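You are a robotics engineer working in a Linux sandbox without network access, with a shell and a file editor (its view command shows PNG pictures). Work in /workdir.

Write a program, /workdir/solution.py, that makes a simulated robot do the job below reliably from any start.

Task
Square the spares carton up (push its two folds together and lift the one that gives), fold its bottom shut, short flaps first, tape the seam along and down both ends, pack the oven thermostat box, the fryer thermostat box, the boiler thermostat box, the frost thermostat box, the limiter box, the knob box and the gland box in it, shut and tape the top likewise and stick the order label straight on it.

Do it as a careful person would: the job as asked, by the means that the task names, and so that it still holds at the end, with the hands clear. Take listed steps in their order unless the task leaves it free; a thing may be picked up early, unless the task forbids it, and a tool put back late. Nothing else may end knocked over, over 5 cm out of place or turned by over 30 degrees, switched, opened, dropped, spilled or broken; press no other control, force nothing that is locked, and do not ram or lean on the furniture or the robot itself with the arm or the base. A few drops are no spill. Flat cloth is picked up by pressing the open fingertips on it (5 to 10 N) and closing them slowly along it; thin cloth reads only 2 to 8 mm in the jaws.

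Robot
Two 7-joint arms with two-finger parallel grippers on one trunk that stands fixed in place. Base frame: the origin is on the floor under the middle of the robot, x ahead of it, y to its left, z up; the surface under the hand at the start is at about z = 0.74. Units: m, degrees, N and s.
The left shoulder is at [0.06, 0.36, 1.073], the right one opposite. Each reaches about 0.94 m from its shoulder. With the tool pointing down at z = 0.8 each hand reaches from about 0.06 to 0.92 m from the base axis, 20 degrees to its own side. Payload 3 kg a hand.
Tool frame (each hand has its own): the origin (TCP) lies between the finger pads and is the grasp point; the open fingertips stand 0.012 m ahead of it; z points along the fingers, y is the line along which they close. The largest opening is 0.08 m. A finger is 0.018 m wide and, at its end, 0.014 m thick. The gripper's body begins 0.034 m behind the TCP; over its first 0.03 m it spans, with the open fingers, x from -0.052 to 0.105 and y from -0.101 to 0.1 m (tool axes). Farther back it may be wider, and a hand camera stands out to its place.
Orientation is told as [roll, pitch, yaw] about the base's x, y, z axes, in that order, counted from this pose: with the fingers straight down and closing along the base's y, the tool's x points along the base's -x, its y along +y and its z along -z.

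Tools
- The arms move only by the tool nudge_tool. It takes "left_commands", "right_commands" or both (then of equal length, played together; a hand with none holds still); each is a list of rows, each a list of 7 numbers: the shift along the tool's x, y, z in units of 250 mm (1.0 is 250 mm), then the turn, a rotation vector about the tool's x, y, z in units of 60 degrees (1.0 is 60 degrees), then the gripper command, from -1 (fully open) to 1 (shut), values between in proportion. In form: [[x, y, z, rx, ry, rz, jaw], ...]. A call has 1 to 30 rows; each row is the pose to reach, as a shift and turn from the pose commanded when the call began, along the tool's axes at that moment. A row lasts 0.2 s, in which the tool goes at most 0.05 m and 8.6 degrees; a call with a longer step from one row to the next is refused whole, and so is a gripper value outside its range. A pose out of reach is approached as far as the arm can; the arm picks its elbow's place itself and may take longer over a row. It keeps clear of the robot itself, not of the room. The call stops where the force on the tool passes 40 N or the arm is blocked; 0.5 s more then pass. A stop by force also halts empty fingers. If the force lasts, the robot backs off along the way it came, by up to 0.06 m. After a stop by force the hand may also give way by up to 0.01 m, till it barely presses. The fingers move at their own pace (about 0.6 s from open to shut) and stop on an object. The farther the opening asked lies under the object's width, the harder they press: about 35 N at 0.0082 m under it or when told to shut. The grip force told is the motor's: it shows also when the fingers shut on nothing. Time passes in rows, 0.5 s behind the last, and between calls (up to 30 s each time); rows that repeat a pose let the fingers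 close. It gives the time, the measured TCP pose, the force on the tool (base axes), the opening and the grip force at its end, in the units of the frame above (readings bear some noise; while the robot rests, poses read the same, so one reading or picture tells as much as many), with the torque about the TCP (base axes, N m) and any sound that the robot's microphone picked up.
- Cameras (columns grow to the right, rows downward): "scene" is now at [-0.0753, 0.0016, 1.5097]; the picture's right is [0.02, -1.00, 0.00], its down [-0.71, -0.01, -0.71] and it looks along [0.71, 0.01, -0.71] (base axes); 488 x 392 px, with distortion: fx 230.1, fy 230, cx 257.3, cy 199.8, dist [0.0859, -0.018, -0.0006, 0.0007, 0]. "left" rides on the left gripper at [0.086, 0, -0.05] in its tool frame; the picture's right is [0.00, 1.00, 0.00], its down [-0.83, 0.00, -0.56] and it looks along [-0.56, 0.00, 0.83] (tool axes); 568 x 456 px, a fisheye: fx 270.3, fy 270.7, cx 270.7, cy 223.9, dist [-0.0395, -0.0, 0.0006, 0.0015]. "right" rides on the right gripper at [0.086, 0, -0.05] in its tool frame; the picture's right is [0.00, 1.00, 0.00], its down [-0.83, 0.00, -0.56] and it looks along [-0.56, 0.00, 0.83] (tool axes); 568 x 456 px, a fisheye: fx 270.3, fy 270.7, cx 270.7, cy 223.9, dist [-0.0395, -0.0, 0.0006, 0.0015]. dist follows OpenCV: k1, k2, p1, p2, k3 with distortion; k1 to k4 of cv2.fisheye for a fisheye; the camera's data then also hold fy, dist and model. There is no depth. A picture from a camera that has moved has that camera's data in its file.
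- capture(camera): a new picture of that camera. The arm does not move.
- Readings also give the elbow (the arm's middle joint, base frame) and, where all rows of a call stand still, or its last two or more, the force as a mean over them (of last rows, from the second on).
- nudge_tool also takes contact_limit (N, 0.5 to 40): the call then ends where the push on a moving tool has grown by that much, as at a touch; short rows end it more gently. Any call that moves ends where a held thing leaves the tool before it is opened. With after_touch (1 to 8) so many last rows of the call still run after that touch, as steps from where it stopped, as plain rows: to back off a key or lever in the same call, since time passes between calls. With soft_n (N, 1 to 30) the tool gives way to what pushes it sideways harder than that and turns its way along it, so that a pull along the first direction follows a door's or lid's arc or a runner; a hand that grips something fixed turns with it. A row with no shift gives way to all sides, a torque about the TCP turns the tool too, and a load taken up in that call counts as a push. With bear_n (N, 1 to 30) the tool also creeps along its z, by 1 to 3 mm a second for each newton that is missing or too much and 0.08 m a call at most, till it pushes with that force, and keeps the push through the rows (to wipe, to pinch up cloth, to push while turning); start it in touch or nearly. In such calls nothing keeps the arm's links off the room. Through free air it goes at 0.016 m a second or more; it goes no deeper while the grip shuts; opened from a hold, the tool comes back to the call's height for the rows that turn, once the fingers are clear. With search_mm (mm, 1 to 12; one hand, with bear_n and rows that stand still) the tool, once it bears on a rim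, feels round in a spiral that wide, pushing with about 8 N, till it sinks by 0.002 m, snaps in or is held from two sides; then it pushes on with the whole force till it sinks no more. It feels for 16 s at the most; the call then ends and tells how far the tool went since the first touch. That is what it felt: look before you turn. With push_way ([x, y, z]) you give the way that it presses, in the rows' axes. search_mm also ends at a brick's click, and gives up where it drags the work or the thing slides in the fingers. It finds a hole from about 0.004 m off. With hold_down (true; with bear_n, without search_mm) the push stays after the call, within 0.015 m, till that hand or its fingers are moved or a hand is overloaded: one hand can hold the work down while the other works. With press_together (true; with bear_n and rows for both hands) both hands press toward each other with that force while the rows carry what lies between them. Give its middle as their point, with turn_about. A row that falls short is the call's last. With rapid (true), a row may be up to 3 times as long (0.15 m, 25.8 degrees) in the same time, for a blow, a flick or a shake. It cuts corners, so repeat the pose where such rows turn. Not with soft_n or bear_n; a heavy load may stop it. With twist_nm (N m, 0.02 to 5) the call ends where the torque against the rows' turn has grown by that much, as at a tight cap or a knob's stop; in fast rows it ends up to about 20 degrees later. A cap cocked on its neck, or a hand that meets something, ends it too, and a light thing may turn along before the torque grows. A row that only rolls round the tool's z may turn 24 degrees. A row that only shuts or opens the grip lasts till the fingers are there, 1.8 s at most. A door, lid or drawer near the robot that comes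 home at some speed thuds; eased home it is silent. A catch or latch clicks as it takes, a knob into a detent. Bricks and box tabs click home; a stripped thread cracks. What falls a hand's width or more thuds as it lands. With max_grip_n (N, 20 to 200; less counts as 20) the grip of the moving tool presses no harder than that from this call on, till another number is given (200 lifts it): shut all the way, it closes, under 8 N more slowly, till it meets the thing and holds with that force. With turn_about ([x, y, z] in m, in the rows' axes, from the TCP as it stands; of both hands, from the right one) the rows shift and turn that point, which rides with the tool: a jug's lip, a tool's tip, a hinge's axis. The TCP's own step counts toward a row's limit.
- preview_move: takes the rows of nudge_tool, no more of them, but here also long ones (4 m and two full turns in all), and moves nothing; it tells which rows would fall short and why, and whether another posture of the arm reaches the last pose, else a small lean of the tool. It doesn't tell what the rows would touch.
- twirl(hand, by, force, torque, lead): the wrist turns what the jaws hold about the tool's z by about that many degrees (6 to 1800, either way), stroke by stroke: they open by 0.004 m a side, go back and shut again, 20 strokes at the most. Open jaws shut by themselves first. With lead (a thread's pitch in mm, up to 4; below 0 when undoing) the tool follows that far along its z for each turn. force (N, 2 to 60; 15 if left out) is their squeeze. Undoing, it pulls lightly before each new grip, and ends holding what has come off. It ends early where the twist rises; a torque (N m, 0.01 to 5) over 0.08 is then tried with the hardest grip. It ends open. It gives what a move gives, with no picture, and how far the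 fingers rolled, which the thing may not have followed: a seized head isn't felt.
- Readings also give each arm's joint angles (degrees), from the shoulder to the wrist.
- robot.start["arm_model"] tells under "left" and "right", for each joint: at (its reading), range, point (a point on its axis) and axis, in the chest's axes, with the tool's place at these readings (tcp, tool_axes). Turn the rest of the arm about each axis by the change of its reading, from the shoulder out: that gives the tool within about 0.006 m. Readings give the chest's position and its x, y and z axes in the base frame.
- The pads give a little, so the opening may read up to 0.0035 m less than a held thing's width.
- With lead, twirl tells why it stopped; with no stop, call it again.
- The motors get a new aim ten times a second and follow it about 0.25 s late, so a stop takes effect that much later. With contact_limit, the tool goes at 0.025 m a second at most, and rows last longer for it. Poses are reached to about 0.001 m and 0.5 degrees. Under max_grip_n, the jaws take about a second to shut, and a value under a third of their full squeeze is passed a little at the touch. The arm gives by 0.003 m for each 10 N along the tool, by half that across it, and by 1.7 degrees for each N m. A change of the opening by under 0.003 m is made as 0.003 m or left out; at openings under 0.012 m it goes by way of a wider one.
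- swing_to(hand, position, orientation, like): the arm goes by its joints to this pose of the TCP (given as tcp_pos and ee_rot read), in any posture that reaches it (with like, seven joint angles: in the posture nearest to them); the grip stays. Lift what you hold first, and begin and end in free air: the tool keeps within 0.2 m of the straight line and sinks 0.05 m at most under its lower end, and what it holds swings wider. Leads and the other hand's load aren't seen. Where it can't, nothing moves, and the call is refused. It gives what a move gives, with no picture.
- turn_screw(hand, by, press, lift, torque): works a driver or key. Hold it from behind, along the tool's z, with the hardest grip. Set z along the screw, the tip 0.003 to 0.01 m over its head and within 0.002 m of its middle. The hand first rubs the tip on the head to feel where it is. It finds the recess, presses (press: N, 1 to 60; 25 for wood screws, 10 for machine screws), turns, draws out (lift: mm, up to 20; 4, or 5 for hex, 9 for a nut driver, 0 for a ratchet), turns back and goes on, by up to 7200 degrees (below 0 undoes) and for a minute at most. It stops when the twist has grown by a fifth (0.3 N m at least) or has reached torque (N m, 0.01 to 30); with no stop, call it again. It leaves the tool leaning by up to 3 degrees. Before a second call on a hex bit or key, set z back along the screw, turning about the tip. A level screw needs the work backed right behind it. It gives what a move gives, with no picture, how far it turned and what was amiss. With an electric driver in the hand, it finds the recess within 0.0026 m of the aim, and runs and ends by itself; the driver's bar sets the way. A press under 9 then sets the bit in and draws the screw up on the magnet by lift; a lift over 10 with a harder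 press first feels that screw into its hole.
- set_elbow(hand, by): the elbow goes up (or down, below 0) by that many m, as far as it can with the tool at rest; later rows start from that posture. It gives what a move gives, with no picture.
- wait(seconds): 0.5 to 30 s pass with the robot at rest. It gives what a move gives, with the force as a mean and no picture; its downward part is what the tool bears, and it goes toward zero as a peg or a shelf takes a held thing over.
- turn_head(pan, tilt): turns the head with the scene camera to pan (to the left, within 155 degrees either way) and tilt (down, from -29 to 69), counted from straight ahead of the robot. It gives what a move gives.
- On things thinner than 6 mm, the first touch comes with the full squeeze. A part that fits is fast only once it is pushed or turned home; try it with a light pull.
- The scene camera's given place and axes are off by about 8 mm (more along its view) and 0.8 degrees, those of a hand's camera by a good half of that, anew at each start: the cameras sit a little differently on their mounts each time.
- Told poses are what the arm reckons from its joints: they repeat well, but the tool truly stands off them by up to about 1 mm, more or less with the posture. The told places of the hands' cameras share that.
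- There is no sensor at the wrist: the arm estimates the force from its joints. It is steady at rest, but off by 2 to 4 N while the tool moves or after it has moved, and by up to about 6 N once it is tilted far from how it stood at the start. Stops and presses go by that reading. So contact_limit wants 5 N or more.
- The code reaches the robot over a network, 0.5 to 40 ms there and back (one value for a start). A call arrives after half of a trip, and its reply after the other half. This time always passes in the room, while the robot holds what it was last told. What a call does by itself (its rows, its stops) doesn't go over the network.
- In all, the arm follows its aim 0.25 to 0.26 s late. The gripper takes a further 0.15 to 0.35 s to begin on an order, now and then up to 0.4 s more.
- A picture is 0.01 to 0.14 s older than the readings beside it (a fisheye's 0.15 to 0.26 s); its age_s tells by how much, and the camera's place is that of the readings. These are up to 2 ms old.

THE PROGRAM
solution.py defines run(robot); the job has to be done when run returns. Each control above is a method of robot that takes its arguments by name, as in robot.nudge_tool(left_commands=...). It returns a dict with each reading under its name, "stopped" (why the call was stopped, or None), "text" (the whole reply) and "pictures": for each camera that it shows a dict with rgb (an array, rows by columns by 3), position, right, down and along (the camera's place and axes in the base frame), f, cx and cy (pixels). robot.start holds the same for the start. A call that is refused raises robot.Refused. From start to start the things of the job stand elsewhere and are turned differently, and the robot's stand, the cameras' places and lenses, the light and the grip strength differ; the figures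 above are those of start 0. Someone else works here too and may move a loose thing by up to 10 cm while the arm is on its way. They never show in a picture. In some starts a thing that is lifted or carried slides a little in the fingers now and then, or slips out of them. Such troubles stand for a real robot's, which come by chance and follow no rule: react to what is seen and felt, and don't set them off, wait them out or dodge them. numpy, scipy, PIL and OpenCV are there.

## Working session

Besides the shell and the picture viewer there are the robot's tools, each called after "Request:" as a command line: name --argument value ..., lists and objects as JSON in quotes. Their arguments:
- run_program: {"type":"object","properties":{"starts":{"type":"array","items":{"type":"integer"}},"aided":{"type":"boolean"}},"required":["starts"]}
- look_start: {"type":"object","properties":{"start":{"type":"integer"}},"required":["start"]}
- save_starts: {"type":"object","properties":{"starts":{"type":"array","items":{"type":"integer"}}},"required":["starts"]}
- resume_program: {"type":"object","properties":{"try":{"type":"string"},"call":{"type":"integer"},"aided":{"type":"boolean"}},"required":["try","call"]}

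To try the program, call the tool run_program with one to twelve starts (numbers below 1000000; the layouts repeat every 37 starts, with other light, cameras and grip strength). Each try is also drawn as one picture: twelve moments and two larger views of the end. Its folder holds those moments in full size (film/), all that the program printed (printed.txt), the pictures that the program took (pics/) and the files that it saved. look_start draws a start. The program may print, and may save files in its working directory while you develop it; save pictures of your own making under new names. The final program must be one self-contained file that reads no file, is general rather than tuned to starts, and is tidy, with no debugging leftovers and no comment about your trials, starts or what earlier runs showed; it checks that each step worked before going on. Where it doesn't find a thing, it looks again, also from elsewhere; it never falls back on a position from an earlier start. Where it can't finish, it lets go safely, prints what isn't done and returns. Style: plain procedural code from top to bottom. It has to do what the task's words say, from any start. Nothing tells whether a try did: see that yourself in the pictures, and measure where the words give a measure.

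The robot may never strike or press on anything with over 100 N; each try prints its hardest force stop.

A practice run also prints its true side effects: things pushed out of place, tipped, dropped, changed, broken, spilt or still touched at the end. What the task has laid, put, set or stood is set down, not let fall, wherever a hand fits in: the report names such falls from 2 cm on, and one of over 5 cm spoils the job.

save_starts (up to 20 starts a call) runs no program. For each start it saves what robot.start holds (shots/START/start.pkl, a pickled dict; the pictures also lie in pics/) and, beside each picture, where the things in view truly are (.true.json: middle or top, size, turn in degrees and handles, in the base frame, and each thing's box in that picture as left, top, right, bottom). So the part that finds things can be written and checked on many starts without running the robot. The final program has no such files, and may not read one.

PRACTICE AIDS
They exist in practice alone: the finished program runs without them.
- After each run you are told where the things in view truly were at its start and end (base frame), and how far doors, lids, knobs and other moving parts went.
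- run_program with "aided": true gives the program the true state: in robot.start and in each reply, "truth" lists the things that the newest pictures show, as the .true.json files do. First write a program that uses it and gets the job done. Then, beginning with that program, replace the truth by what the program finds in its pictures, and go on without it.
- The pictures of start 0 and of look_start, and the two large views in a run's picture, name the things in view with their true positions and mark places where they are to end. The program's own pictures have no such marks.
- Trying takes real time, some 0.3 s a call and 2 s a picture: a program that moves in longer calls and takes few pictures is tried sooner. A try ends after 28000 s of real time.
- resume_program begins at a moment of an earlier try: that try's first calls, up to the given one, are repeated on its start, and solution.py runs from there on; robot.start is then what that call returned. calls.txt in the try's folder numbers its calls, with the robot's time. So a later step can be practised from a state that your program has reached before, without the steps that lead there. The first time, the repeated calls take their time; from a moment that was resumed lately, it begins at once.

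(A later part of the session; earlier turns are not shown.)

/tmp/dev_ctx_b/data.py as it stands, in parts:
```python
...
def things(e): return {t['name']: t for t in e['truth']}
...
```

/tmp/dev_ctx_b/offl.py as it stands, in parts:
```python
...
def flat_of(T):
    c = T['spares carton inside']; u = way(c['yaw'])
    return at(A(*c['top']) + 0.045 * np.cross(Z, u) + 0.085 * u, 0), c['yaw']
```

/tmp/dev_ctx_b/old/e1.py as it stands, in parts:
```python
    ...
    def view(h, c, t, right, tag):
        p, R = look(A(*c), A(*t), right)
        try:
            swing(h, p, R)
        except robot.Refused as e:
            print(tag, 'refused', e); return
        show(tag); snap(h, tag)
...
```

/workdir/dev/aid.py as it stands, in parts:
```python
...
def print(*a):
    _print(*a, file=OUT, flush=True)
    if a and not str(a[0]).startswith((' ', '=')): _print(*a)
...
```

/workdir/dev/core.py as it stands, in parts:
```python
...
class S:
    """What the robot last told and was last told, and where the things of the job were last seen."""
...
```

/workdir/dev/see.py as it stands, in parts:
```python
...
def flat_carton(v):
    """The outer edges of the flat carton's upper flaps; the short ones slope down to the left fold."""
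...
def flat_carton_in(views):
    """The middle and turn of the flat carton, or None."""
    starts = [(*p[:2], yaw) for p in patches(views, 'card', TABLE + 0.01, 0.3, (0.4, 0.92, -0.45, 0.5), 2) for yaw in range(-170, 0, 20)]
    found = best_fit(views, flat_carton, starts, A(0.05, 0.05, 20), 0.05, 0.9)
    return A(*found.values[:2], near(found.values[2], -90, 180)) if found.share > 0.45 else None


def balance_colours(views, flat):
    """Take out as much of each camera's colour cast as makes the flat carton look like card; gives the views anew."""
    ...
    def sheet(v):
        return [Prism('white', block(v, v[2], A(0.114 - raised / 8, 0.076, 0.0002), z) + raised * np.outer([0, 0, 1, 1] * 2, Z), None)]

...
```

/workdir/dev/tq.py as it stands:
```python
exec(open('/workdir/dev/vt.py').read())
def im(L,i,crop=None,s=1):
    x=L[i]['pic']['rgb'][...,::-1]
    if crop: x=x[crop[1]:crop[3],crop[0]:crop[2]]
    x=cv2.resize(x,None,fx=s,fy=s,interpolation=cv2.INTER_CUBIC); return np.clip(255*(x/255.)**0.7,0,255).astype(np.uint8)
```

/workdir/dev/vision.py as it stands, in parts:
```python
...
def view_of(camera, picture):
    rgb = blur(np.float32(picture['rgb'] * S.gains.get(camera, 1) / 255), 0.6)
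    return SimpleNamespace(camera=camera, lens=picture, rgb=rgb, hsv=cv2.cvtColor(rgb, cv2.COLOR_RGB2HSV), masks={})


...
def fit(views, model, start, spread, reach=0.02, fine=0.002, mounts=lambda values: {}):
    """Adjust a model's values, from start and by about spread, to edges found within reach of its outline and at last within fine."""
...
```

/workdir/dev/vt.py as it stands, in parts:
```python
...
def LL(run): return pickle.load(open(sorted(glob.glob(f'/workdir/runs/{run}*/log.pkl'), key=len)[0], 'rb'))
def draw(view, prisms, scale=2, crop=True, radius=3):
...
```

Request:
run_program --starts '[412,416,417,419,424,425,426,427,428,429,430,431]' --aided true

```text
start 412: the program ran to its end; ended at 1151 s after 600 calls; force stops 0; side effects: none; picture: runs/139_start412/film.png
truly, at the start (base frame, m): spares carton middle [0.635, 0.07, 0.742], turned -90.0 degrees; oven thermostat box middle [0.53, 0.245, 0.76], turned -113.0 degrees; spares carton inside top [0.59, 0.07, 0.828], turned -90.0 degrees; fryer thermostat box middle [0.645, 0.265, 0.76], turned -93.0 degrees; boiler thermostat box middle [0.841, 0.105, 0.76], turned 126.0 degrees; frost thermostat box middle [0.593, 0.42, 0.76], turned 90.0 degrees; limiter box middle [0.909, 0.337, 0.758], turned 97.0 degrees; knob box middle [0.897, 0.27, 0.761], turned -177.0 degrees; gland box middle [0.822, 0.192, 0.755], turned 82.0 degrees; order label middle [0.675, -0.485, 0.815], turned -90.0 degrees; spares carton back bottom flap middle [0.541, -0.1, 0.752], turned to 0.0 degrees (shut 90.0, open 0.0); spares carton back wall middle [0.635, -0.1, 0.752], turned to 178.0 degrees (shut 90.0, open 0.0); spares carton left bottom flap middle [0.545, 0.105, 0.749],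 turned to 0.0 degrees (shut 90.0, open 0.0); spares carton left wall middle [0.635, 0.105, 0.749], turned to 2.0 degrees (shut 90.0, open 0.0); spares carton front bottom flap middle [0.541, 0.07, 0.742], turned to 0.0 degrees (shut 90.0, open 0.0); spares carton back top flap middle [0.729, -0.1, 0.752], turned to 0.0 degrees (shut 90.0, open 0.0)
truly, at the end (base frame, m): spares carton middle [0.633, 0.072, 0.792], turned 1.0 degrees; order label middle [0.637, -0.057, 0.845], turned -89.0 degrees; label feeder middle [0.701, -0.485, 0.777], turned -90.0 degrees
truly, parts that move: spares carton back bottom flap turns from 90 (shut) to 0 (open) degrees: 0 at the start, 0 to 90.3 on the way, 90 at the end; spares carton back wall turns from 90 (shut) to 0 (open) degrees: 178 at the start, 45 to 178 on the way, 90.1 at the end; spares carton left bottom flap turns from 90 (shut) to 0 (open) degrees: 0 at the start, 0 to 99.4 on the way, 89.9 at the end; spares carton left wall turns from 90 (shut) to 0 (open) degrees: 2 at the start, 2 to 135 on the way, 89.9 at the end; spares carton front bottom flap turns from 90 (shut) to 0 (open) degrees: 0 at the start, 0 to 90.3 on the way, 90.1 at the end; spares carton back top flap turns from 90 (shut) to 0 (open) degrees: 0 at the start, -25.2 to 90.3 on the way, 90.2 at the end; spares carton left top flap turns from 90 (shut) to 0 (open) degrees: 0 at the start, -0.2 to 99.3 on the way, 89.9 at the end; spares carton front top flap turns from 90 (shut) to 0 (open) degrees: 0 at the start, -25.7 to 90.3 on the way, 90.2 at the end
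The knob box: stopped in row 5 (left hand): the force on the tool changed by as much as was asked; the commanded pose now lies on the row's line, as far along as the tool got
put_gun_back: stopped in row 22 (right hand): the held thing left the tool; the commanded pose is now the measured one
The boiler thermostat box: stopped in row 6 (left hand): the held thing left the tool; the commanded pose is now the measured one
The boiler thermostat box: the boiler thermostat box is not in the jaws
The label lies 0.3 degrees off the seam.
The carton is packed, taped and labelled.

start 416: the program ran to its end; ended at 1100 s after 555 calls; force stops 0; side effects: none; picture: runs/139_start416/film.png
truly, at the start (base frame, m): oven thermostat box middle [0.585, 0.365, 0.76], turned -88.0 degrees; spares carton inside top [0.64, 0.17, 0.828], turned -90.0 degrees; fryer thermostat box middle [0.874, 0.353, 0.76], turned 77.0 degrees; boiler thermostat box middle [0.817, 0.541, 0.76], turned -103.0 degrees; frost thermostat box middle [0.67, 0.356, 0.76], turned 0.0 degrees; limiter box middle [0.746, 0.362, 0.758], turned -169.0 degrees; knob box middle [0.66, 0.555, 0.761], turned -121.0 degrees; gland box middle [0.878, 0.272, 0.755], turned 179.0 degrees; order label middle [0.725, -0.385, 0.815], turned -90.0 degrees; spares carton back wall middle [0.685, 0.0, 0.752], turned to 178.0 degrees (shut 90.0, open 0.0); spares carton back bottom flap middle [0.591, 0.0, 0.752], turned to 0.0 degrees (shut 90.0, open 0.0); spares carton back top flap middle [0.779, 0.0, 0.752], turned to 0.0 degrees (shut 90.0, open 0.0); spares carton front bottom flap middle [0.591, 0.17, 0.742], turned to 0.0 degrees (shut 90.0, open 0.0); spares carton left wall middle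 [0.685, 0.205, 0.749], turned to 2.0 degrees (shut 90.0, open 0.0); spares carton left bottom flap middle [0.595, 0.205, 0.749], turned to 0.0 degrees (shut 90.0, open 0.0); spares carton front top flap middle [0.779, 0.17, 0.742], turned to 0.0 degrees (shut 90.0, open 0.0)
truly, at the end (base frame, m): spares carton middle [0.636, 0.16, 0.792], turned 0.0 degrees; order label middle [0.639, 0.029, 0.845], turned -90.0 degrees
truly, parts that move: spares carton back wall turns from 90 (shut) to 0 (open) degrees: 178 at the start, 45 to 178 on the way, 90.1 at the end; spares carton back bottom flap turns from 90 (shut) to 0 (open) degrees: 0 at the start, 0 to 90.3 on the way, 90 at the end; spares carton back top flap turns from 90 (shut) to 0 (open) degrees: 0 at the start, -25.7 to 90.3 on the way, 90.2 at the end; spares carton front bottom flap turns from 90 (shut) to 0 (open) degrees: 0 at the start, 0 to 90.3 on the way, 90 at the end; spares carton left wall turns from 90 (shut) to 0 (open) degrees: 2 at the start, 2 to 135 on the way, 89.9 at the end; spares carton left bottom flap turns from 90 (shut) to 0 (open) degrees: 0 at the start, 0 to 99.7 on the way, 89.8 at the end; spares carton front top flap turns from 90 (shut) to 0 (open) degrees: 0 at the start, -25.3 to 90.3 on the way, 90.2 at the end; spares carton left top flap turns from 90 (shut) to 0 (open) degrees: 0 at the start, 0 to 99.7 on the way, 89.9 at the end
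The frost thermostat box: stopped in row 8 (left hand): the held thing left the tool; the commanded pose is now the measured one
The label lies 0.9 degrees off the seam.
The carton is packed, taped and labelled.

start 417: the program ran to its end; ended at 1004 s after 515 calls; force stops 0; side effects: none; picture: runs/139_start417/film.png
truly, at the start (base frame, m): spares carton middle [0.577, 0.075, 0.742], turned -93.0 degrees; oven thermostat box middle [0.515, 0.277, 0.76], turned 94.0 degrees; spares carton inside top [0.532, 0.078, 0.828], turned -93.0 degrees; fryer thermostat box middle [0.81, 0.037, 0.76], turned -81.0 degrees; boiler thermostat box middle [0.743, 0.274, 0.76], turned -7.0 degrees; frost thermostat box middle [0.616, 0.265, 0.76], turned 22.0 degrees; limiter box middle [0.638, 0.407, 0.758], turned 86.0 degrees; knob box middle [0.775, 0.486, 0.761], turned -175.0 degrees; gland box middle [0.826, 0.166, 0.755], turned 132.0 degrees; order label middle [0.553, -0.536, 0.815], turned -57.0 degrees; spares carton back bottom flap middle [0.474, -0.089, 0.752], turned to 0.0 degrees (shut 90.0, open 0.0); spares carton back wall middle [0.568, -0.094, 0.752], turned to 178.0 degrees (shut 90.0, open 0.0); spares carton front bottom flap middle [0.483, 0.08, 0.742], turned to 0.0 degrees (shut 90.0, open 0.0); spares carton left bottom flap middle [0.489, 0.115, 0.749], turned to 0.0 degrees (shut 90.0, open 0.0); spares carton left wall middle [0.579, 0.11, 0.749], turned to 2.0 degrees (shut 90.0, open 0.0); spares carton back top flap middle [0.661, -0.1, 0.752], turned to 0.0 degrees (shut 90.0, open 0.0)
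truly, at the end (base frame, m): spares carton middle [0.634, 0.077, 0.792], turned 0.0 degrees; order label middle [0.634, -0.05, 0.845], turned -92.0 degrees; label feeder middle [0.575, -0.522, 0.777], turned -57.0 degrees
truly, parts that move: spares carton back bottom flap turns from 90 (shut) to 0 (open) degrees: 0 at the start, 0 to 90.3 on the way, 90 at the end; spares carton back wall turns from 90 (shut) to 0 (open) degrees: 178 at the start, 45 to 178 on the way, 90.1 at the end; spares carton front bottom flap turns from 90 (shut) to 0 (open) degrees: 0 at the start, 0 to 90.3 on the way, 90 at the end; spares carton left bottom flap turns from 90 (shut) to 0 (open) degrees: 0 at the start, 0 to 99.3 on the way, 89.8 at the end; spares carton left wall turns from 90 (shut) to 0 (open) degrees: 2 at the start, 2 to 135 on the way, 89.9 at the end; spares carton back top flap turns from 90 (shut) to 0 (open) degrees: 0 at the start, -24.5 to 90.3 on the way, 90.2 at the end; spares carton left top flap turns from 90 (shut) to 0 (open) degrees: 0 at the start, 0 to 99.7 on the way, 89.9 at the end; spares carton front top flap turns from 90 (shut) to 0 (open) degrees: 0 at the start, -24.8 to 90.3 on the way, 90.2 at the end
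The label lies 2.1 degrees off the seam.
The carton is packed, taped and labelled.

start 419: the program ran to its end; ended at 168 s after 113 calls; force stops 0; side effects: none; picture: runs/139_start419/film.png
truly, at the start (base frame, m): spares carton middle [0.621, 0.054, 0.742], turned -69.0 degrees; oven thermostat box middle [0.634, 0.293, 0.76], turned 34.0 degrees; spares carton inside top [0.58, 0.038, 0.828], turned -69.0 degrees; fryer thermostat box middle [0.892, 0.162, 0.76], turned 52.0 degrees; boiler thermostat box middle [0.891, -0.073, 0.76], turned -14.0 degrees; frost thermostat box middle [0.615, 0.446, 0.76], turned -20.0 degrees; limiter box middle [0.751, 0.456, 0.758], turned 78.0 degrees; knob box middle [0.762, 0.235, 0.761], turned -66.0 degrees; gland box middle [0.93, 0.363, 0.755], turned -66.0 degrees; order label middle [0.684, -0.495, 0.815], turned -119.0 degrees; spares carton back bottom flap middle [0.595, -0.139, 0.752], turned to 0.0 degrees (shut 90.0, open 0.0); spares carton back wall middle [0.682, -0.105, 0.752], turned to 178.0 degrees (shut 90.0, open 0.0); spares carton back top flap middle [0.77, -0.072, 0.752], turned to 0.0 degrees (shut 90.0, open 0.0); spares carton front bottom flap middle [0.534, 0.02, 0.742], turned to 0.0 degrees (shut 90.0, open 0.0); red tape gun middle [0.783, -0.333, 0.769], turned -6.0 degrees; spares carton left bottom flap middle [0.525, 0.054, 0.749], turned to 0.0 degrees (shut 90.0, open 0.0)
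truly, at the end (base frame, m): spares carton middle [0.621, 0.054, 0.742], turned -69.0 degrees; oven thermostat box middle [0.634, 0.293, 0.76], turned 34.0 degrees; spares carton inside top [0.58, 0.038, 0.828], turned -69.0 degrees; fryer thermostat box middle [0.892, 0.162, 0.76], turned 52.0 degrees; boiler thermostat box middle [0.891, -0.073, 0.76], turned -14.0 degrees; frost thermostat box middle [0.615, 0.446, 0.76], turned -20.0 degrees; limiter box middle [0.751, 0.456, 0.758], turned 78.0 degrees; knob box middle [0.762, 0.235, 0.761], turned -66.0 degrees; gland box middle [0.93, 0.363, 0.755], turned -66.0 degrees; order label middle [0.684, -0.495, 0.815], turned -119.0 degrees
truly, parts that move: spares carton back bottom flap turns from 90 (shut) to 0 (open) degrees: 0 at the start, 0 to 0 on the way, 0 at the end; spares carton back wall turns from 90 (shut) to 0 (open) degrees: 178 at the start, 178 to 178 on the way, 178 at the end; spares carton back top flap turns from 90 (shut) to 0 (open) degrees: 0 at the start, 0 to 0 on the way, 0 at the end; spares carton front bottom flap turns from 90 (shut) to 0 (open) degrees: 0 at the start, 0 to 0 on the way, 0 at the end; spares carton left bottom flap turns from 90 (shut) to 0 (open) degrees: 0 at the start, 0 to 0 on the way, 0 at the end; spares carton left wall turns from 90 (shut) to 0 (open) degrees: 2 at the start, 2 to 2 on the way, 2 at the end; spares carton left top flap turns from 90 (shut) to 0 (open) degrees: 0 at the start, 0 to 0 on the way, 0 at the end; spares carton front top flap turns from 90 (shut) to 0 (open) degrees: 0 at the start, 0 to 0 on the way, 0 at the end
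look_over: the views of the flat carton do not agree
look_over: the views of the flat carton do not agree
look_over: the views of the flat carton do not agree
Not done: find the things; square the carton up; fold the bottom shut; tape the bottom; turn the carton over; pack the boxes; fold the top shut; tape the top; stick the label on.

start 424: the program ran to its end; ended at 978 s after 509 calls; force stops 0; side effects: none; picture: runs/139_start424/film.png
truly, at the start (base frame, m): spares carton middle [0.635, 0.12, 0.742], turned -90.0 degrees; oven thermostat box middle [0.645, 0.467, 0.76], turned -6.0 degrees; spares carton inside top [0.59, 0.12, 0.828], turned -90.0 degrees; fryer thermostat box middle [0.525, 0.497, 0.76], turned -35.0 degrees; boiler thermostat box middle [0.847, 0.442, 0.76], turned -161.0 degrees; frost thermostat box middle [0.726, 0.303, 0.76], turned 30.0 degrees; limiter box middle [0.622, 0.353, 0.758], turned -68.0 degrees; knob box middle [0.743, 0.503, 0.761], turned 25.0 degrees; gland box middle [0.844, 0.32, 0.755], turned -169.0 degrees; order label middle [0.675, -0.435, 0.815], turned -90.0 degrees; spares carton back bottom flap middle [0.541, -0.05, 0.752], turned to 0.0 degrees (shut 90.0, open 0.0); spares carton back wall middle [0.635, -0.05, 0.752], turned to 178.0 degrees (shut 90.0, open 0.0); spares carton front bottom flap middle [0.541, 0.12, 0.742], turned to 0.0 degrees (shut 90.0, open 0.0); spares carton left bottom flap middle [0.545, 0.155, 0.749], turned to 0.0 degrees (shut 90.0, open 0.0); spares carton back top flap middle [0.729, -0.05, 0.752], turned to 0.0 degrees (shut 90.0, open 0.0); spares carton left wall middle [0.635, 0.155, 0.749], turned to 2.0 degrees (shut 90.0, open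 0.0)
truly, at the end (base frame, m): spares carton middle [0.635, 0.106, 0.792], turned 0.0 degrees; order label middle [0.636, -0.024, 0.845], turned -91.0 degrees; label feeder middle [0.701, -0.435, 0.777], turned -90.0 degrees
truly, parts that move: spares carton back bottom flap turns from 90 (shut) to 0 (open) degrees: 0 at the start, 0 to 90.3 on the way, 90 at the end; spares carton back wall turns from 90 (shut) to 0 (open) degrees: 178 at the start, 45 to 178 on the way, 90.1 at the end; spares carton front bottom flap turns from 90 (shut) to 0 (open) degrees: 0 at the start, 0 to 90.3 on the way, 90.1 at the end; spares carton left bottom flap turns from 90 (shut) to 0 (open) degrees: 0 at the start, 0 to 99.5 on the way, 89.8 at the end; spares carton back top flap turns from 90 (shut) to 0 (open) degrees: 0 at the start, -25.7 to 90.3 on the way, 90.2 at the end; spares carton left wall turns from 90 (shut) to 0 (open) degrees: 2 at the start, 2 to 135 on the way, 89.9 at the end; spares carton left top flap turns from 90 (shut) to 0 (open) degrees: 0 at the start, 0 to 99.7 on the way, 89.9 at the end; spares carton front top flap turns from 90 (shut) to 0 (open) degrees: 0 at the start, -24.7 to 90.3 on the way, 90.2 at the end
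The label lies 1.3 degrees off the seam.
The carton is packed, taped and labelled.

start 425: the program ran to its end; ended at 1045 s after 540 calls; force stops 0; side effects: none; picture: runs/139_start425/film.png
truly, at the start (base frame, m): spares carton middle [0.578, 0.085, 0.742], turned -76.0 degrees; oven thermostat box middle [0.526, 0.29, 0.76], turned -80.0 degrees; spares carton inside top [0.534, 0.074, 0.828], turned -76.0 degrees; fryer thermostat box middle [0.643, 0.392, 0.76], turned 155.0 degrees; boiler thermostat box middle [0.85, 0.248, 0.76], turned -99.0 degrees; frost thermostat box middle [0.53, 0.413, 0.76], turned 43.0 degrees; limiter box middle [0.728, 0.272, 0.758], turned 157.0 degrees; knob box middle [0.75, 0.451, 0.761], turned 8.0 degrees; gland box middle [0.918, 0.384, 0.755], turned 2.0 degrees; order label middle [0.709, -0.506, 0.815], turned -112.0 degrees; spares carton back top flap middle [0.709, -0.058, 0.752], turned to 0.0 degrees (shut 90.0, open 0.0); spares carton back wall middle [0.617, -0.08, 0.752], turned to 178.0 degrees (shut 90.0, open 0.0); spares carton back bottom flap middle [0.526, -0.102, 0.752], turned to 0.0 degrees (shut 90.0, open 0.0); spares carton front top flap middle [0.669, 0.107, 0.742], turned to 0.0 degrees (shut 90.0, open 0.0); spares carton left top flap middle [0.657, 0.14, 0.749], turned to 0.0 degrees (shut 90.0, open 0.0); spares carton left wall middle [0.569, 0.119, 0.749], turned to 2.0 degrees (shut 90.0, open 0.0)
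truly, at the end (base frame, m): spares carton middle [0.638, 0.089, 0.792], turned 0.0 degrees; order label middle [0.638, -0.039, 0.845], turned -92.0 degrees
truly, parts that move: spares carton back top flap turns from 90 (shut) to 0 (open) degrees: 0 at the start, -24.8 to 90.3 on the way, 90.2 at the end; spares carton back wall turns from 90 (shut) to 0 (open) degrees: 178 at the start, 45 to 178 on the way, 90.1 at the end; spares carton back bottom flap turns from 90 (shut) to 0 (open) degrees: 0 at the start, 0 to 90.3 on the way, 90 at the end; spares carton front top flap turns from 90 (shut) to 0 (open) degrees: 0 at the start, -25 to 90.3 on the way, 90.2 at the end; spares carton left top flap turns from 90 (shut) to 0 (open) degrees: 0 at the start, 0 to 99.6 on the way, 89.9 at the end; spares carton left wall turns from 90 (shut) to 0 (open) degrees: 2 at the start, 2 to 135 on the way, 89.9 at the end; spares carton left bottom flap turns from 90 (shut) to 0 (open) degrees: 0 at the start, 0 to 99.3 on the way, 89.8 at the end; spares carton front bottom flap turns from 90 (shut) to 0 (open) degrees: 0 at the start, 0 to 90.3 on the way, 90.1 at the end
The gland box: the gland box is not in the jaws
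The label lies 2.0 degrees off the seam.
The carton is packed, taped and labelled.

start 426: the program ran to its end; ended at 515 s after 278 calls; force stops 0; side effects: sp gun is still touched; picture: runs/139_start426/film.png
truly, at the start (base frame, m): spares carton middle [0.627, 0.122, 0.742], turned -67.0 degrees; oven thermostat box middle [0.561, 0.354, 0.76], turned -85.0 degrees; spares carton inside top [0.586, 0.104, 0.828], turned -67.0 degrees; fryer thermostat box middle [0.775, 0.325, 0.76], turned -178.0 degrees; boiler thermostat box middle [0.683, 0.409, 0.76], turned -158.0 degrees; frost thermostat box middle [0.532, 0.605, 0.76], turned -23.0 degrees; limiter box middle [0.626, 0.531, 0.758], turned -121.0 degrees; knob box middle [0.806, 0.493, 0.761], turned -43.0 degrees; gland box middle [0.895, 0.436, 0.755], turned 39.0 degrees; order label middle [0.588, -0.371, 0.815], turned -86.0 degrees; spares carton front bottom flap middle [0.54, 0.086, 0.742], turned to 0.0 degrees (shut 90.0, open 0.0); spares carton left bottom flap middle [0.531, 0.119, 0.749], turned to 0.0 degrees (shut 90.0, open 0.0); spares carton back bottom flap middle [0.606, -0.071, 0.752], turned to 0.0 degrees (shut 90.0, open 0.0); spares carton left wall middle [0.614, 0.154, 0.749], turned to 2.0 degrees (shut 90.0, open 0.0); spares carton back wall middle [0.692, -0.035, 0.752], turned to 178.0 degrees (shut 90.0, open 0.0); spares carton left top flap middle [0.697, 0.189, 0.749], turned to 0.0 degrees (shut 90.0, open 0.0)
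truly, at the end (base frame, m): spares carton middle [0.634, -0.016, 0.876], turned 0.0 degrees; oven thermostat box middle [0.561, 0.354, 0.76], turned -85.0 degrees; spares carton inside top [0.634, 0.071, 0.921], turned 0.0 degrees; fryer thermostat box middle [0.775, 0.325, 0.76], turned -178.0 degrees; boiler thermostat box middle [0.683, 0.409, 0.76], turned -158.0 degrees; frost thermostat box middle [0.532, 0.605, 0.76], turned -23.0 degrees; limiter box middle [0.626, 0.531, 0.758], turned -121.0 degrees; knob box middle [0.806, 0.493, 0.761], turned -43.0 degrees; gland box middle [0.516, 0.47, 0.755], turned -59.0 degrees; order label middle [0.588, -0.371, 0.815], turned -86.0 degrees; red tape gun middle [0.513, -0.072, 1.147], turned -5.0 degrees; spares carton back bottom flap middle [0.635, 0.115, 0.927], turned to 90.3 degrees (shut 90.0, open 0.0); spares carton left bottom flap middle [0.556, 0.072, 0.923], turned to 90.0 degrees (shut 90.0, open 0.0); spares carton back wall middle [0.635, 0.158, 0.876], turned to 90.1 degrees (shut 90.0, open 0.0); spares carton right bottom flap middle [0.713, 0.071, 0.923], turned to 90.0 degrees (shut 90.0, open 0.0); spares carton front bottom flap middle [0.634, 0.027, 0.927], turned to 90.2 degrees (shut 90.0, open 0.0)
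truly, parts that move: spares carton front bottom flap turns from 90 (shut) to 0 (open) degrees: 0 at the start, 0 to 90.3 on the way, 90.2 at the end; spares carton left bottom flap turns from 90 (shut) to 0 (open) degrees: 0 at the start, 0 to 99.6 on the way, 90 at the end; spares carton back bottom flap turns from 90 (shut) to 0 (open) degrees: 0 at the start, 0 to 90.3 on the way, 90.3 at the end; spares carton left wall turns from 90 (shut) to 0 (open) degrees: 2 at the start, 2 to 135 on the way, 89.9 at the end; spares carton back wall turns from 90 (shut) to 0 (open) degrees: 178 at the start, 45 to 178 on the way, 90.1 at the end; spares carton left top flap turns from 90 (shut) to 0 (open) degrees: 0 at the start, 0 to 0 on the way, 0 at the end; spares carton front top flap turns from 90 (shut) to 0 (open) degrees: 0 at the start, 0 to 1.1 on the way, 1.1 at the end; spares carton back top flap turns from 90 (shut) to 0 (open) degrees: 0 at the start, 0 to 0.4 on the way, 0.4 at the end
tape_seam: a pose is out of reach
put_gun_back: a pose is out of reach
put_gun_back: a pose is out of reach
put_gun_back: a pose is out of reach
tape_seam: a pose is out of reach

start 427: the program ran to its end; ended at 1020 s after 530 calls; force stops 0; side effects: none; picture: runs/139_start427/film.png
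truly, at the start (base frame, m): spares carton middle [0.635, 0.02, 0.742], turned -90.0 degrees; oven thermostat box middle [0.509, 0.202, 0.76], turned 80.0 degrees; spares carton inside top [0.59, 0.02, 0.828], turned -90.0 degrees; fryer thermostat box middle [0.637, 0.203, 0.76], turned 145.0 degrees; boiler thermostat box middle [0.689, 0.318, 0.76], turned 10.0 degrees; frost thermostat box middle [0.524, 0.366, 0.76], turned -38.0 degrees; limiter box middle [0.83, 0.135, 0.758], turned 101.0 degrees; knob box middle [0.689, 0.405, 0.761], turned -117.0 degrees; gland box middle [0.828, 0.357, 0.755], turned -92.0 degrees; order label middle [0.675, -0.535, 0.815], turned -90.0 degrees; spares carton left bottom flap middle [0.545, 0.055, 0.749], turned to 0.0 degrees (shut 90.0, open 0.0); spares carton back bottom flap middle [0.541, -0.15, 0.752], turned to 0.0 degrees (shut 90.0, open 0.0); spares carton left wall middle [0.635, 0.055, 0.749], turned to 2.0 degrees (shut 90.0, open 0.0); spares carton front bottom flap middle [0.541, 0.02, 0.742], turned to 0.0 degrees (shut 90.0, open 0.0); spares carton back wall middle [0.635, -0.15, 0.752], turned to 178.0 degrees (shut 90.0, open 0.0); spares carton left top flap middle [0.725, 0.055, 0.749], turned to 0.0 degrees (shut 90.0, open 0.0)
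truly, at the end (base frame, m): spares carton middle [0.63, 0.072, 0.792], turned 2.0 degrees; order label middle [0.636, -0.059, 0.845], turned -89.0 degrees; label feeder middle [0.701, -0.535, 0.777], turned -90.0 degrees; red tape gun middle [0.651, -0.363, 0.769], turned 0.0 degrees
truly, parts that move: spares carton left bottom flap turns from 90 (shut) to 0 (open) degrees: 0 at the start, 0 to 99.1 on the way, 89.8 at the end; spares carton back bottom flap turns from 90 (shut) to 0 (open) degrees: 0 at the start, 0 to 90.3 on the way, 90 at the end; spares carton left wall turns from 90 (shut) to 0 (open) degrees: 2 at the start, 2 to 135 on the way, 90 at the end; spares carton front bottom flap turns from 90 (shut) to 0 (open) degrees: 0 at the start, 0 to 90.3 on the way, 90.1 at the end; spares carton back wall turns from 90 (shut) to 0 (open) degrees: 178 at the start, 45 to 178 on the way, 90 at the end; spares carton left top flap turns from 90 (shut) to 0 (open) degrees: 0 at the start, 0 to 99.6 on the way, 89.9 at the end; spares carton front top flap turns from 90 (shut) to 0 (open) degrees: 0 at the start, -24.3 to 90.3 on the way, 90.2 at the end; spares carton back top flap turns from 90 (shut) to 0 (open) degrees: 0 at the start, -23.8 to 90.3 on the way, 90.2 at the end
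The limiter box: the limiter box is not in the jaws
The label lies 1.0 degrees off the seam.
The carton is packed, taped and labelled.

start 428: the program ran to its end; ended at 1083 s after 555 calls; force stops 0; side effects: none; picture: runs/139_start428/film.png
truly, at the start (base frame, m): spares carton middle [0.612, 0.074, 0.742], turned -66.0 degrees; oven thermostat box middle [0.581, 0.502, 0.76], turned 161.0 degrees; spares carton inside top [0.571, 0.056, 0.828], turned -66.0 degrees; fryer thermostat box middle [0.691, 0.321, 0.76], turned -162.0 degrees; boiler thermostat box middle [0.914, 0.342, 0.76], turned -83.0 degrees; frost thermostat box middle [0.689, 0.47, 0.76], turned -54.0 degrees; limiter box middle [0.561, 0.381, 0.758], turned -102.0 degrees; knob box middle [0.793, 0.3, 0.761], turned -109.0 degrees; gland box middle [0.832, 0.47, 0.755], turned 73.0 degrees; order label middle [0.663, -0.456, 0.815], turned -88.0 degrees; spares carton front bottom flap middle [0.527, 0.035, 0.742], turned to 0.0 degrees (shut 90.0, open 0.0); spares carton left bottom flap middle [0.516, 0.069, 0.749], turned to 0.0 degrees (shut 90.0, open 0.0); spares carton back bottom flap middle [0.597, -0.119, 0.752], turned to 0.0 degrees (shut 90.0, open 0.0); spares carton left wall middle [0.598, 0.106, 0.749], turned to 2.0 degrees (shut 90.0, open 0.0); spares carton back wall middle [0.682, -0.081, 0.752], turned to 178.0 degrees (shut 90.0, open 0.0); spares carton left top flap middle [0.679, 0.143, 0.749], turned to 0.0 degrees (shut 90.0, open 0.0)
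truly, at the end (base frame, m): spares carton middle [0.635, 0.093, 0.792], turned 1.0 degrees; order label middle [0.633, -0.036, 0.845], turned -88.0 degrees; label feeder middle [0.689, -0.455, 0.777], turned -88.0 degrees
truly, parts that move: spares carton front bottom flap turns from 90 (shut) to 0 (open) degrees: 0 at the start, 0 to 90.3 on the way, 90.1 at the end; spares carton left bottom flap turns from 90 (shut) to 0 (open) degrees: 0 at the start, 0 to 99.2 on the way, 89.9 at the end; spares carton back bottom flap turns from 90 (shut) to 0 (open) degrees: 0 at the start, 0 to 90.3 on the way, 90 at the end; spares carton left wall turns from 90 (shut) to 0 (open) degrees: 2 at the start, 2 to 135 on the way, 89.9 at the end; spares carton back wall turns from 90 (shut) to 0 (open) degrees: 178 at the start, 45 to 178 on the way, 90.1 at the end; spares carton left top flap turns from 90 (shut) to 0 (open) degrees: 0 at the start, 0 to 99.6 on the way, 89.9 at the end; spares carton front top flap turns from 90 (shut) to 0 (open) degrees: 0 at the start, -24.7 to 90.3 on the way, 90.2 at the end; spares carton back top flap turns from 90 (shut) to 0 (open) degrees: 0 at the start, -24.4 to 90.3 on the way, 90 at the end
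The label lies 1.2 degrees off the seam.
The carton is packed, taped and labelled.

start 429: the program ran to its end; ended at 1080 s after 569 calls; force stops 0; side effects: none; picture: runs/139_start429/film.png
truly, at the start (base frame, m): spares carton middle [0.664, 0.206, 0.742], turned -72.0 degrees; oven thermostat box middle [0.656, 0.481, 0.76], turned -87.0 degrees; spares carton inside top [0.621, 0.192, 0.828], turned -72.0 degrees; fryer thermostat box middle [0.631, 0.381, 0.76], turned -88.0 degrees; boiler thermostat box middle [0.757, 0.423, 0.76], turned 158.0 degrees; frost thermostat box middle [0.864, 0.316, 0.76], turned 89.0 degrees; limiter box middle [0.513, 0.392, 0.758], turned 165.0 degrees; knob box middle [0.549, 0.496, 0.761], turned 5.0 degrees; gland box middle [0.737, 0.575, 0.755], turned 82.0 degrees; order label middle [0.706, -0.469, 0.815], turned -80.0 degrees; spares carton back bottom flap middle [0.627, 0.016, 0.752], turned to 0.0 degrees (shut 90.0, open 0.0); spares carton front bottom flap middle [0.574, 0.177, 0.742], turned to 0.0 degrees (shut 90.0, open 0.0); spares carton back wall middle [0.716, 0.044, 0.752], turned to 178.0 degrees (shut 90.0, open 0.0); spares carton left bottom flap middle [0.567, 0.212, 0.749], turned to 0.0 degrees (shut 90.0, open 0.0); spares carton left wall middle [0.653, 0.24, 0.749], turned to 2.0 degrees (shut 90.0, open 0.0); spares carton back top flap middle [0.805, 0.073, 0.752], turned to 0.0 degrees (shut 90.0, open 0.0)
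truly, at the end (base frame, m): spares carton middle [0.636, 0.118, 0.792], turned 0.0 degrees; order label middle [0.633, -0.011, 0.845], turned -92.0 degrees
truly, parts that move: spares carton back bottom flap turns from 90 (shut) to 0 (open) degrees: 0 at the start, 0 to 90.3 on the way, 90.1 at the end; spares carton front bottom flap turns from 90 (shut) to 0 (open) degrees: 0 at the start, 0 to 90.3 on the way, 90.1 at the end; spares carton back wall turns from 90 (shut) to 0 (open) degrees: 178 at the start, 45 to 178 on the way, 90.1 at the end; spares carton left bottom flap turns from 90 (shut) to 0 (open) degrees: 0 at the start, 0 to 99.3 on the way, 89.8 at the end; spares carton left wall turns from 90 (shut) to 0 (open) degrees: 2 at the start, 2 to 135 on the way, 89.9 at the end; spares carton back top flap turns from 90 (shut) to 0 (open) degrees: 0 at the start, -24.8 to 90.3 on the way, 90.2 at the end; spares carton left top flap turns from 90 (shut) to 0 (open) degrees: 0 at the start, 0 to 99.6 on the way, 89.9 at the end; spares carton front top flap turns from 90 (shut) to 0 (open) degrees: 0 at the start, -24.9 to 90.3 on the way, 90.2 at the end
take_gun: stopped in row 7 (right hand): the held thing left the tool; the commanded pose is now the measured one
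The limiter box: stopped in row 4 (left hand): the force on the tool changed by as much as was asked; the commanded pose now lies on the row's line, as far along as the tool got
The label lies 1.9 degrees off the seam.
The carton is packed, taped and labelled.

start 430: the program ran to its end; ended at 1089 s after 546 calls; force stops 0; side effects: none; picture: runs/139_start430/film.png
truly, at the start (base frame, m): spares carton middle [0.687, 0.019, 0.742], turned -75.0 degrees; oven thermostat box middle [0.759, 0.332, 0.76], turned 111.0 degrees; spares carton inside top [0.644, 0.007, 0.828], turned -75.0 degrees; fryer thermostat box middle [0.507, 0.296, 0.76], turned 84.0 degrees; boiler thermostat box middle [0.656, 0.25, 0.76], turned 114.0 degrees; frost thermostat box middle [0.503, 0.166, 0.76], turned -30.0 degrees; limiter box middle [0.606, 0.361, 0.758], turned -174.0 degrees; knob box middle [0.868, 0.228, 0.761], turned 149.0 degrees; gland box middle [0.773, 0.458, 0.755], turned 115.0 degrees; order label middle [0.683, -0.53, 0.815], turned -127.0 degrees; spares carton back bottom flap middle [0.64, -0.17, 0.752], turned to 0.0 degrees (shut 90.0, open 0.0); spares carton back wall middle [0.73, -0.146, 0.752], turned to 178.0 degrees (shut 90.0, open 0.0); red tape gun middle [0.65, -0.357, 0.769], turned 0.0 degrees; spares carton front bottom flap middle [0.596, -0.005, 0.742], turned to 0.0 degrees (shut 90.0, open 0.0); spares carton left bottom flap middle [0.591, 0.03, 0.749], turned to 0.0 degrees (shut 90.0, open 0.0); spares carton back top flap middle [0.821, -0.122, 0.752], turned to 0.0 degrees (shut 90.0, open 0.0)
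truly, at the end (base frame, m): spares carton middle [0.635, 0.078, 0.792], turned 0.0 degrees; order label middle [0.636, -0.051, 0.845], turned -90.0 degrees; red tape gun middle [0.648, -0.358, 0.769], turned 0.0 degrees; label feeder middle [0.703, -0.545, 0.777], turned -127.0 degrees
truly, parts that move: spares carton back bottom flap turns from 90 (shut) to 0 (open) degrees: 0 at the start, 0 to 90.3 on the way, 90.1 at the end; spares carton back wall turns from 90 (shut) to 0 (open) degrees: 178 at the start, 45 to 178 on the way, 90.1 at the end; spares carton front bottom flap turns from 90 (shut) to 0 (open) degrees: 0 at the start, 0 to 90.3 on the way, 90 at the end; spares carton left bottom flap turns from 90 (shut) to 0 (open) degrees: 0 at the start, 0 to 99.5 on the way, 89.8 at the end; spares carton back top flap turns from 90 (shut) to 0 (open) degrees: 0 at the start, -24.5 to 90.3 on the way, 90.2 at the end; spares carton left wall turns from 90 (shut) to 0 (open) degrees: 2 at the start, 2 to 135 on the way, 89.9 at the end; spares carton left top flap turns from 90 (shut) to 0 (open) degrees: 0 at the start, 0 to 99.7 on the way, 89.9 at the end; spares carton front top flap turns from 90 (shut) to 0 (open) degrees: 0 at the start, -24.7 to 90.3 on the way, 90.2 at the end
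The label lies 0.2 degrees off the seam.
The carton is packed, taped and labelled.

start 431: the program ran to its end; ended at 1106 s after 551 calls; force stops 0; side effects: none; picture: runs/139_start431/film.png
truly, at the start (base frame, m): oven thermostat box middle [0.585, 0.365, 0.76], turned -88.0 degrees; spares carton inside top [0.64, 0.17, 0.828], turned -90.0 degrees; fryer thermostat box middle [0.682, 0.349, 0.76], turned -61.0 degrees; boiler thermostat box middle [0.779, 0.338, 0.76], turned 90.0 degrees; frost thermostat box middle [0.594, 0.491, 0.76], turned -13.0 degrees; limiter box middle [0.807, 0.532, 0.758], turned -142.0 degrees; knob box middle [0.889, 0.196, 0.761], turned -29.0 degrees; gland box middle [0.897, 0.112, 0.755], turned 140.0 degrees; order label middle [0.725, -0.385, 0.815], turned -90.0 degrees; spares carton back bottom flap middle [0.591, 0.0, 0.752], turned to 0.0 degrees (shut 90.0, open 0.0); spares carton left bottom flap middle [0.595, 0.205, 0.749], turned to 0.0 degrees (shut 90.0, open 0.0); spares carton back wall middle [0.685, 0.0, 0.752], turned to 178.0 degrees (shut 90.0, open 0.0); spares carton front bottom flap middle [0.591, 0.17, 0.742], turned to 0.0 degrees (shut 90.0, open 0.0); spares carton left wall middle [0.685, 0.205, 0.749], turned to 2.0 degrees (shut 90.0, open 0.0); spares carton back top flap middle [0.779, 0.0, 0.752], turned to 0.0 degrees (shut 90.0, open 0.0); red tape gun middle [0.704, -0.225, 0.769], turned 0.0 degrees
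truly, at the end (base frame, m): spares carton middle [0.637, 0.157, 0.792], turned 0.0 degrees; order label middle [0.636, 0.026, 0.845], turned -91.0 degrees
truly, parts that move: spares carton back bottom flap turns from 90 (shut) to 0 (open) degrees: 0 at the start, 0 to 90.3 on the way, 90 at the end; spares carton left bottom flap turns from 90 (shut) to 0 (open) degrees: 0 at the start, 0 to 99.4 on the way, 89.7 at the end; spares carton back wall turns from 90 (shut) to 0 (open) degrees: 178 at the start, 45 to 178 on the way, 90.1 at the end; spares carton front bottom flap turns from 90 (shut) to 0 (open) degrees: 0 at the start, 0 to 90.3 on the way, 90 at the end; spares carton left wall turns from 90 (shut) to 0 (open) degrees: 2 at the start, 2 to 135 on the way, 89.9 at the end; spares carton back top flap turns from 90 (shut) to 0 (open) degrees: 0 at the start, -24.7 to 90.3 on the way, 90.1 at the end; spares carton left top flap turns from 90 (shut) to 0 (open) degrees: 0 at the start, 0 to 99.4 on the way, 89.9 at the end; spares carton front top flap turns from 90 (shut) to 0 (open) degrees: 0 at the start, -24.5 to 90.3 on the way, 90.2 at the end
The label lies 0.7 degrees off the seam.
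The carton is packed, taped and labelled.
```

```bash
cd /workdir/dev; sed -n '/== 3/,$p' ../runs/139_start426/log.txt | cut -c1-200; cat ../runs/139_start419/log.txt | cut -c1-150; cat > /tmp/a.py <<'E'
exec(open('/workdir/dev/tq.py').read())
L=LL('139_start419')
print([(i,e['tag'],e['cam'][0]) for i,e in enumerate(L)][:14])
T0={}
for e in L[:12]: T0.update(things(e))
m,yaw=flat_of(T0); print(m,yaw)
S.gains={};S.mounts={}
fl=flat_carton_in([view_of('scene',L[0]['pic'])]); print(fl)
vs=[view_of(e['cam'],e['pic']) for e in L[:14] if e['tag']=='look_over'][:9]
vs=balance_colours(vs,fl); print(S.gains)
cameras = sorted({view.camera for view in vs})
loose = np.outer([2 if camera == 'scene' else 1 for camera in cameras], (0.003, 0.003, 0.005, 0.005, 0.005, 0.005)).ravel()
found = fit(vs, flat_carton, np.r_[fl, 0 * loose], np.r_[0.02, 0.02, 3, loose], 0.035, mounts=lambda v: dict(zip(cameras, v[3:].reshape(-1, 6))))
print(found.share,found.values)
sheet([draw(v,flat_carton(found.values),2) for v in vs],3,600)
E
python3 /tmp/a.py
```

```text
== 3 tape the bottom call 121 t 239
   gun [644 -249] -30.2 1.00 err [-1 -1] -0.2
   label [587 -370] 4.0 1.00 err [-1 1] 0.0
   carton [-1 -0] 85.3 sk-0 1.00 err [-1 -1] -0.7
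   turned F [-3 1 -0] [-0 1 0] lag [0 -0 -1] [1 0 0] th=90 lbf=87 rbf=87 fbf=41 bbf=43 [634 71 921] 0.0
   carton [-2 -1] -0.7 sk-0 1.00 err [-1 -1] -0.7
   gun [645 -239] -0.7 1.00 err [0 -0] 0.3
   aside 0.04
   gun gripped [-43 18 0] -1.0 0 0.022
   force 43.4
   settle right (array([16., 55.,  8., 44., 66., 65., 86.]), array([21., 56., -4., 42., 76., 68., 86.])) [0 1 -0]
   [154. -52.] [3. 0.] 0.022 [ 0.4 -0.2  0.8]  | 20 57 1 50 76 64 77
   slide [1 -0] 0.73
   gun start [-42 17 1] -10.0 89 0.022
   [154. -52.] [3. 0.] 0.022 [ 0.5 -0.1 -0.1]  | 20 57 1 50 76 64 77
   [119. -52.] [3. 0.] 0.0223 [-2.5  1.1 -1.2]  | 20 47 2 66 79 60 68
   [116.  -8.] [3. 0.] 0.0223 [-1.8  1.4 -0.5] rip, rip | 20 44 2 66 77 61 72
   [112.   7.] [10.  0.] 0.022 [ 1.1 -0.5 -6.2] rip | 20 36 4 76 79 58 64
   [54.  7.] [10.  0.] 0.022 [ 0.2  0.4 -6.2] rip, rip | 22 25 3 92 84 55 58
   [-116.    7.] [10.  0.] 0.022 [ 0.6  1.  -6.2] rip, rip, rip | 26 1 9 124 96 48 47
tape_seam: a pose is out of reach
   TROUBLE call 177 t 356 ['tape_seam:1785', 'tape:1582', 'roll:1544'] qL[ 1 19 10 122 73 58 46] qR[ 74  0 -18 160 164 70 -84]
   settle right (array([ 74., -35., -54., 144.,  97.,  40., -45.]), array([ 10., -19.,   0., 145., 108.,  66., -40.])) [-1 1 1]
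   gun back [-44 17 -0] -1.0 1 0.022
   gun [646 -198] -0.7 1.00 err [0 -0] 0.3
   carton [-3 -0] -0.9 sk-0 1.00 err [-2 -1] -0.9
   gun [644 -238] -0.8 1.00 err [-0 0] 0.2
   aside 0.04
   gun gripped [-42 17 -0] -1.0 0 0.022
   force 43.3
   settle right (array([15., 55., 12., 45., 63., 63., 86.]), array([21., 55., -4., 44., 76., 68., 85.])) [0 0 -1]
   [154. -52.] [3. 0.] 0.022 [-0.4  0.4 -0.3]  | 19 57 1 50 76 64 77
   slide [0 -1] 0.77
   gun start [-41 17 -0] -13.0 89 0.022
   [154. -52.] [3. 0.] 0.022 [ 0.3 -0.1 -0. ]  | 19 57 1 51 76 64 76
   [119. -52.] [3. 0.] 0.0223 [-2.4  0.9 -1.4]  | 19 46 3 67 79 60 67
   [116.  -8.] [3. 0.] 0.0223 [-2.2  0.8 -1.1] rip, rip | 20 44 3 66 77 61 71
   [112.   7.] [10.  0.] 0.022 [ 1.4  0.2 -6. ] rip | 22 35 2 77 81 58 63
   [54.  7.] [10.  0.] 0.022 [ 0.5  0.1 -6. ] rip, rip | 22 25 4 92 84 54 58
   [-116.    7.] [10.  0.] 0.022 [ 0.2  0.7 -6. ] rip, rip, rip | 25 1 9 124 97 47 47
   [-150.    1.] [96.  0.] 0.022 [ 0.3 -0.  -0.2]  | -17 19 68 159 158 72 -106
   [-150.   -6.] [96.  0.] 0.022 [0.4 0.1 0.3]  | -15 21 64 158 157 73 -108
   [-145.   -6.] [96.  0.] 0.022 [-0.   0.5  0.3]  | -15 21 64 158 156 73 -108
   [-144.   -6.] [96.  0.] 0.022 [0.2 0.3 0.6]  | -15 22 64 158 156 73 -108
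   [-142.   -6.] [96.  0.] 0.022 [0.2 0.3 0.7]  | -15 22 64 157 156 73 -108
   [-140.   -6.] [96.  0.] 0.022 [-0.  -0.2  0.5]  | -15 22 63 157 156 72 -108
   [-139.   -6.] [96.  0.] 0.022 [ 0.3 -0.3  0.7]  | -15 22 63 157 156 72 -108
   [-138.   -6.] [96.  0.] 0.022 [ 0.1 -0.   0.8]  | -15 22 63 157 156 72 -108
   [-136.   -6.] [96.  0.] 0.022 [ 0.6 -0.3  0.1] rip | -15 22 63 157 155 72 -108
   [-134.   -6.] [96.  0.] 0.022 [ 2.2 -0.5  0.6]  | -15 22 63 157 155 72 -108
   [-134.  -35.] [96.  0.] 0.022 [ 2.3 -0.3  0.3] rip | -10 29 55 155 152 74 -113
   [-134.  -49.] [96.  0.] 0.022 [ 2.2 -0.3  0.5] rip | -8 33 52 154 150 75 -115
   [-136.  -51.] [62.  0.] 0.022 [0.9 0.7 0.6]  | -50 18 98 150 153 44 -66
   [-136.  -52.] [48.  0.] 0.022 [0.7 0.7 0.4]  | -51 28 99 142 145 28 -51
   [-136.  -52.] [44.  0.] 0.022 [0.4 0.5 0.3]  | -49 31 98 140 142 24 -47
   [-136.  -53.] [40.  0.] 0.022 [1.  0.1 0.5] snap | -48 34 97 137 139 20 -42
   [-184.  -53.] [40.  0.] 0.022 [ 0.7 -0.2  0.1]  | -54 31 105 143 148 23 -47
   [-169.   30.] [8. 0.] 0.022 [-0.1  0.   0.1]  | -34 68 105 108 133 -26 -27
   taped F [-3 2 0] [-1 0 -2] lag [-0 0 -0] [-0 -0 1] th=90 lbf=90 rbf=90 fbf=90 bbf=90 [634 71 921] 0.0
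   whole True
put_gun_back: a pose is out of reach
   TROUBLE call 257 t 502 ['put_gun_back:1521', 'lay_gun_down:1505', 'go:166'] qL[ 4 13  6 123 71 61 51] qR[-47 64 103 105 163 -33 -56]
   settle right (array([-49.,  64., 104., 107., 163., -33., -56.]), array([ 24., -16.,  -0., 135.,  86.,  56.,  57.])) [0 0 0]
   refused qL[ 2  3  4 120 64 69 63] qR[-49 64 104 107 163 -33 -56] [0 -0 0]
put_gun_back: a pose is out of reach
   TROUBLE call 263 t 507 ['put_gun_back:1521', 'lay_gun_down:1505', 'go:166'] qL[ 2  3  4 120 64 69 63] qR[-50 64 105 108 163 -33 -56]
   settle right (array([-53.,  64., 106., 109., 163., -33., -56.]), array([ 22., -18.,  -0., 137.,  86.,  57.,  57.])) [0 0 0]
   refused qL[ 0  2  2 119 62 73 64] qR[-53 64 106 109 163 -33 -56] [-0 0 0]
put_gun_back: a pose is out of reach
   TROUBLE call 269 t 512 ['put_gun_back:1521', 'lay_gun_down:1505', 'go:166'] qL[ 0  2  2 119 62 73 64] qR[-54 65 106 110 163 -33 -56]
   settle right (array([-56.,  65., 107., 111., 163., -33., -56.]), array([ 20., -20.,  -0., 139.,  86.,  59.,  57.])) [0 0 0]
   refused qL[ -1  1  1 118 61 76 64] qR[-56 65 107 111 163 -33 -56] [0 -0 0]
tape_seam: a pose is out of reach
   TROUBLE call 274 t 515 ['tape_seam:1786'] qL[ -1  1  1 118 61 76 64] qR[-56 65 107 111 163 -33 -56]
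== 0 find the things call 0 t 0
   settle left (array([   3.,   42.,   41.,   70.,  -27.,   78., -138.]), array([  30.,   35.,   -0.,   71.,    0.,   74., -150.])) [0 0 -0]
   settle left (array([ 18., -37., -32., 144., -20.,  70.,  -1.]), array([-18., -31.,   0., 145.,   0.,  66., -18.])) [0 0 -0]
   cameras 0.74 [2 -1 1 1 -3 -13] [-3 5 5 -2 9 7] [-2 0 1 -0 -4 2]
look_over: the views of the flat carton do not agree
   TROUBLE call 33 t 54 [] qL[-18 -31  0 145  0 66 -19] qR[-15 -31 -3 145 -2 66 -17]
   settle left (array([ -6.,  38.,  38.,  91., -26.,  60., -50.]), array([ 25.,  31.,   0.,  92.,   0.,  56., -65.])) [0 0 0]
   settle right (array([  -9.,   37.,   47.,   81.,  -27.,   74., -141.]), array([  25.,   28.,    0.,   82.,    0.,   70., -155.])) [0 -0 -0]
   settle right False [-2 -1 -0]
   cameras 0.76 [2 1 1 3 -3 -14] [-3 5 5 -3 9 7] [-2 0 1 -1 -4 2]
look_over: the views of the flat carton do not agree
   TROUBLE call 72 t 112 [] qL[ 5 -33 -21 145 -12 68 -8] qR[ 14 -36 -28 144 -17 69 -4]
   cameras 0.72 [1 -0 1 1 -1 -15] [-3 4 5 -4 8 6] [-2 -0 1 -0 -4 2]
look_over: the views of the flat carton do not agree
   TROUBLE call 108 t 164 [] qL[ -8 -32 -10 145 -6 66 -14] qR[ 1 -33 -17 145 -10 67 -10]
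Not done: find the things; square the carton up; fold the bottom shut; tape the bottom; turn the carton over; pack the boxes; fold the top shut; tape 
[(0, 'find_flat_carton', 's'), (1, 'look_over', 's'), (2, 'look_over', 'l'), (3, 'look_over', 'l'), (4, 'look_over', 'l'), (5, 'look_over', 'l'), (6, 'look_over', 'r'), (7, 'look_over', 'r'), (8, 'look_over', 'r'), (9, 'look_over', 'r'), (10, 'trouble', 's'), (11, 'find_flat_carton', 's'), (12, 'look_over', 's'), (13, 'look_over', 'l')]
[ 0.652 -0.025  0.   ] -69.0
[  0.653  -0.033 -68.819]
{'right': array([1.001, 1.   , 0.977]), 'scene': array([1.002, 1.   , 0.968]), 'left': array([1.004, 1.   , 0.905])}
0.7412031782065834 [  0.652  -0.026 -69.037   0.002  -0.001   0.001   0.001  -0.003  -0.013  -0.003   0.005   0.005  -0.002   0.009   0.007  -0.002   0.      0.001  -0.
  -0.004   0.002]
```

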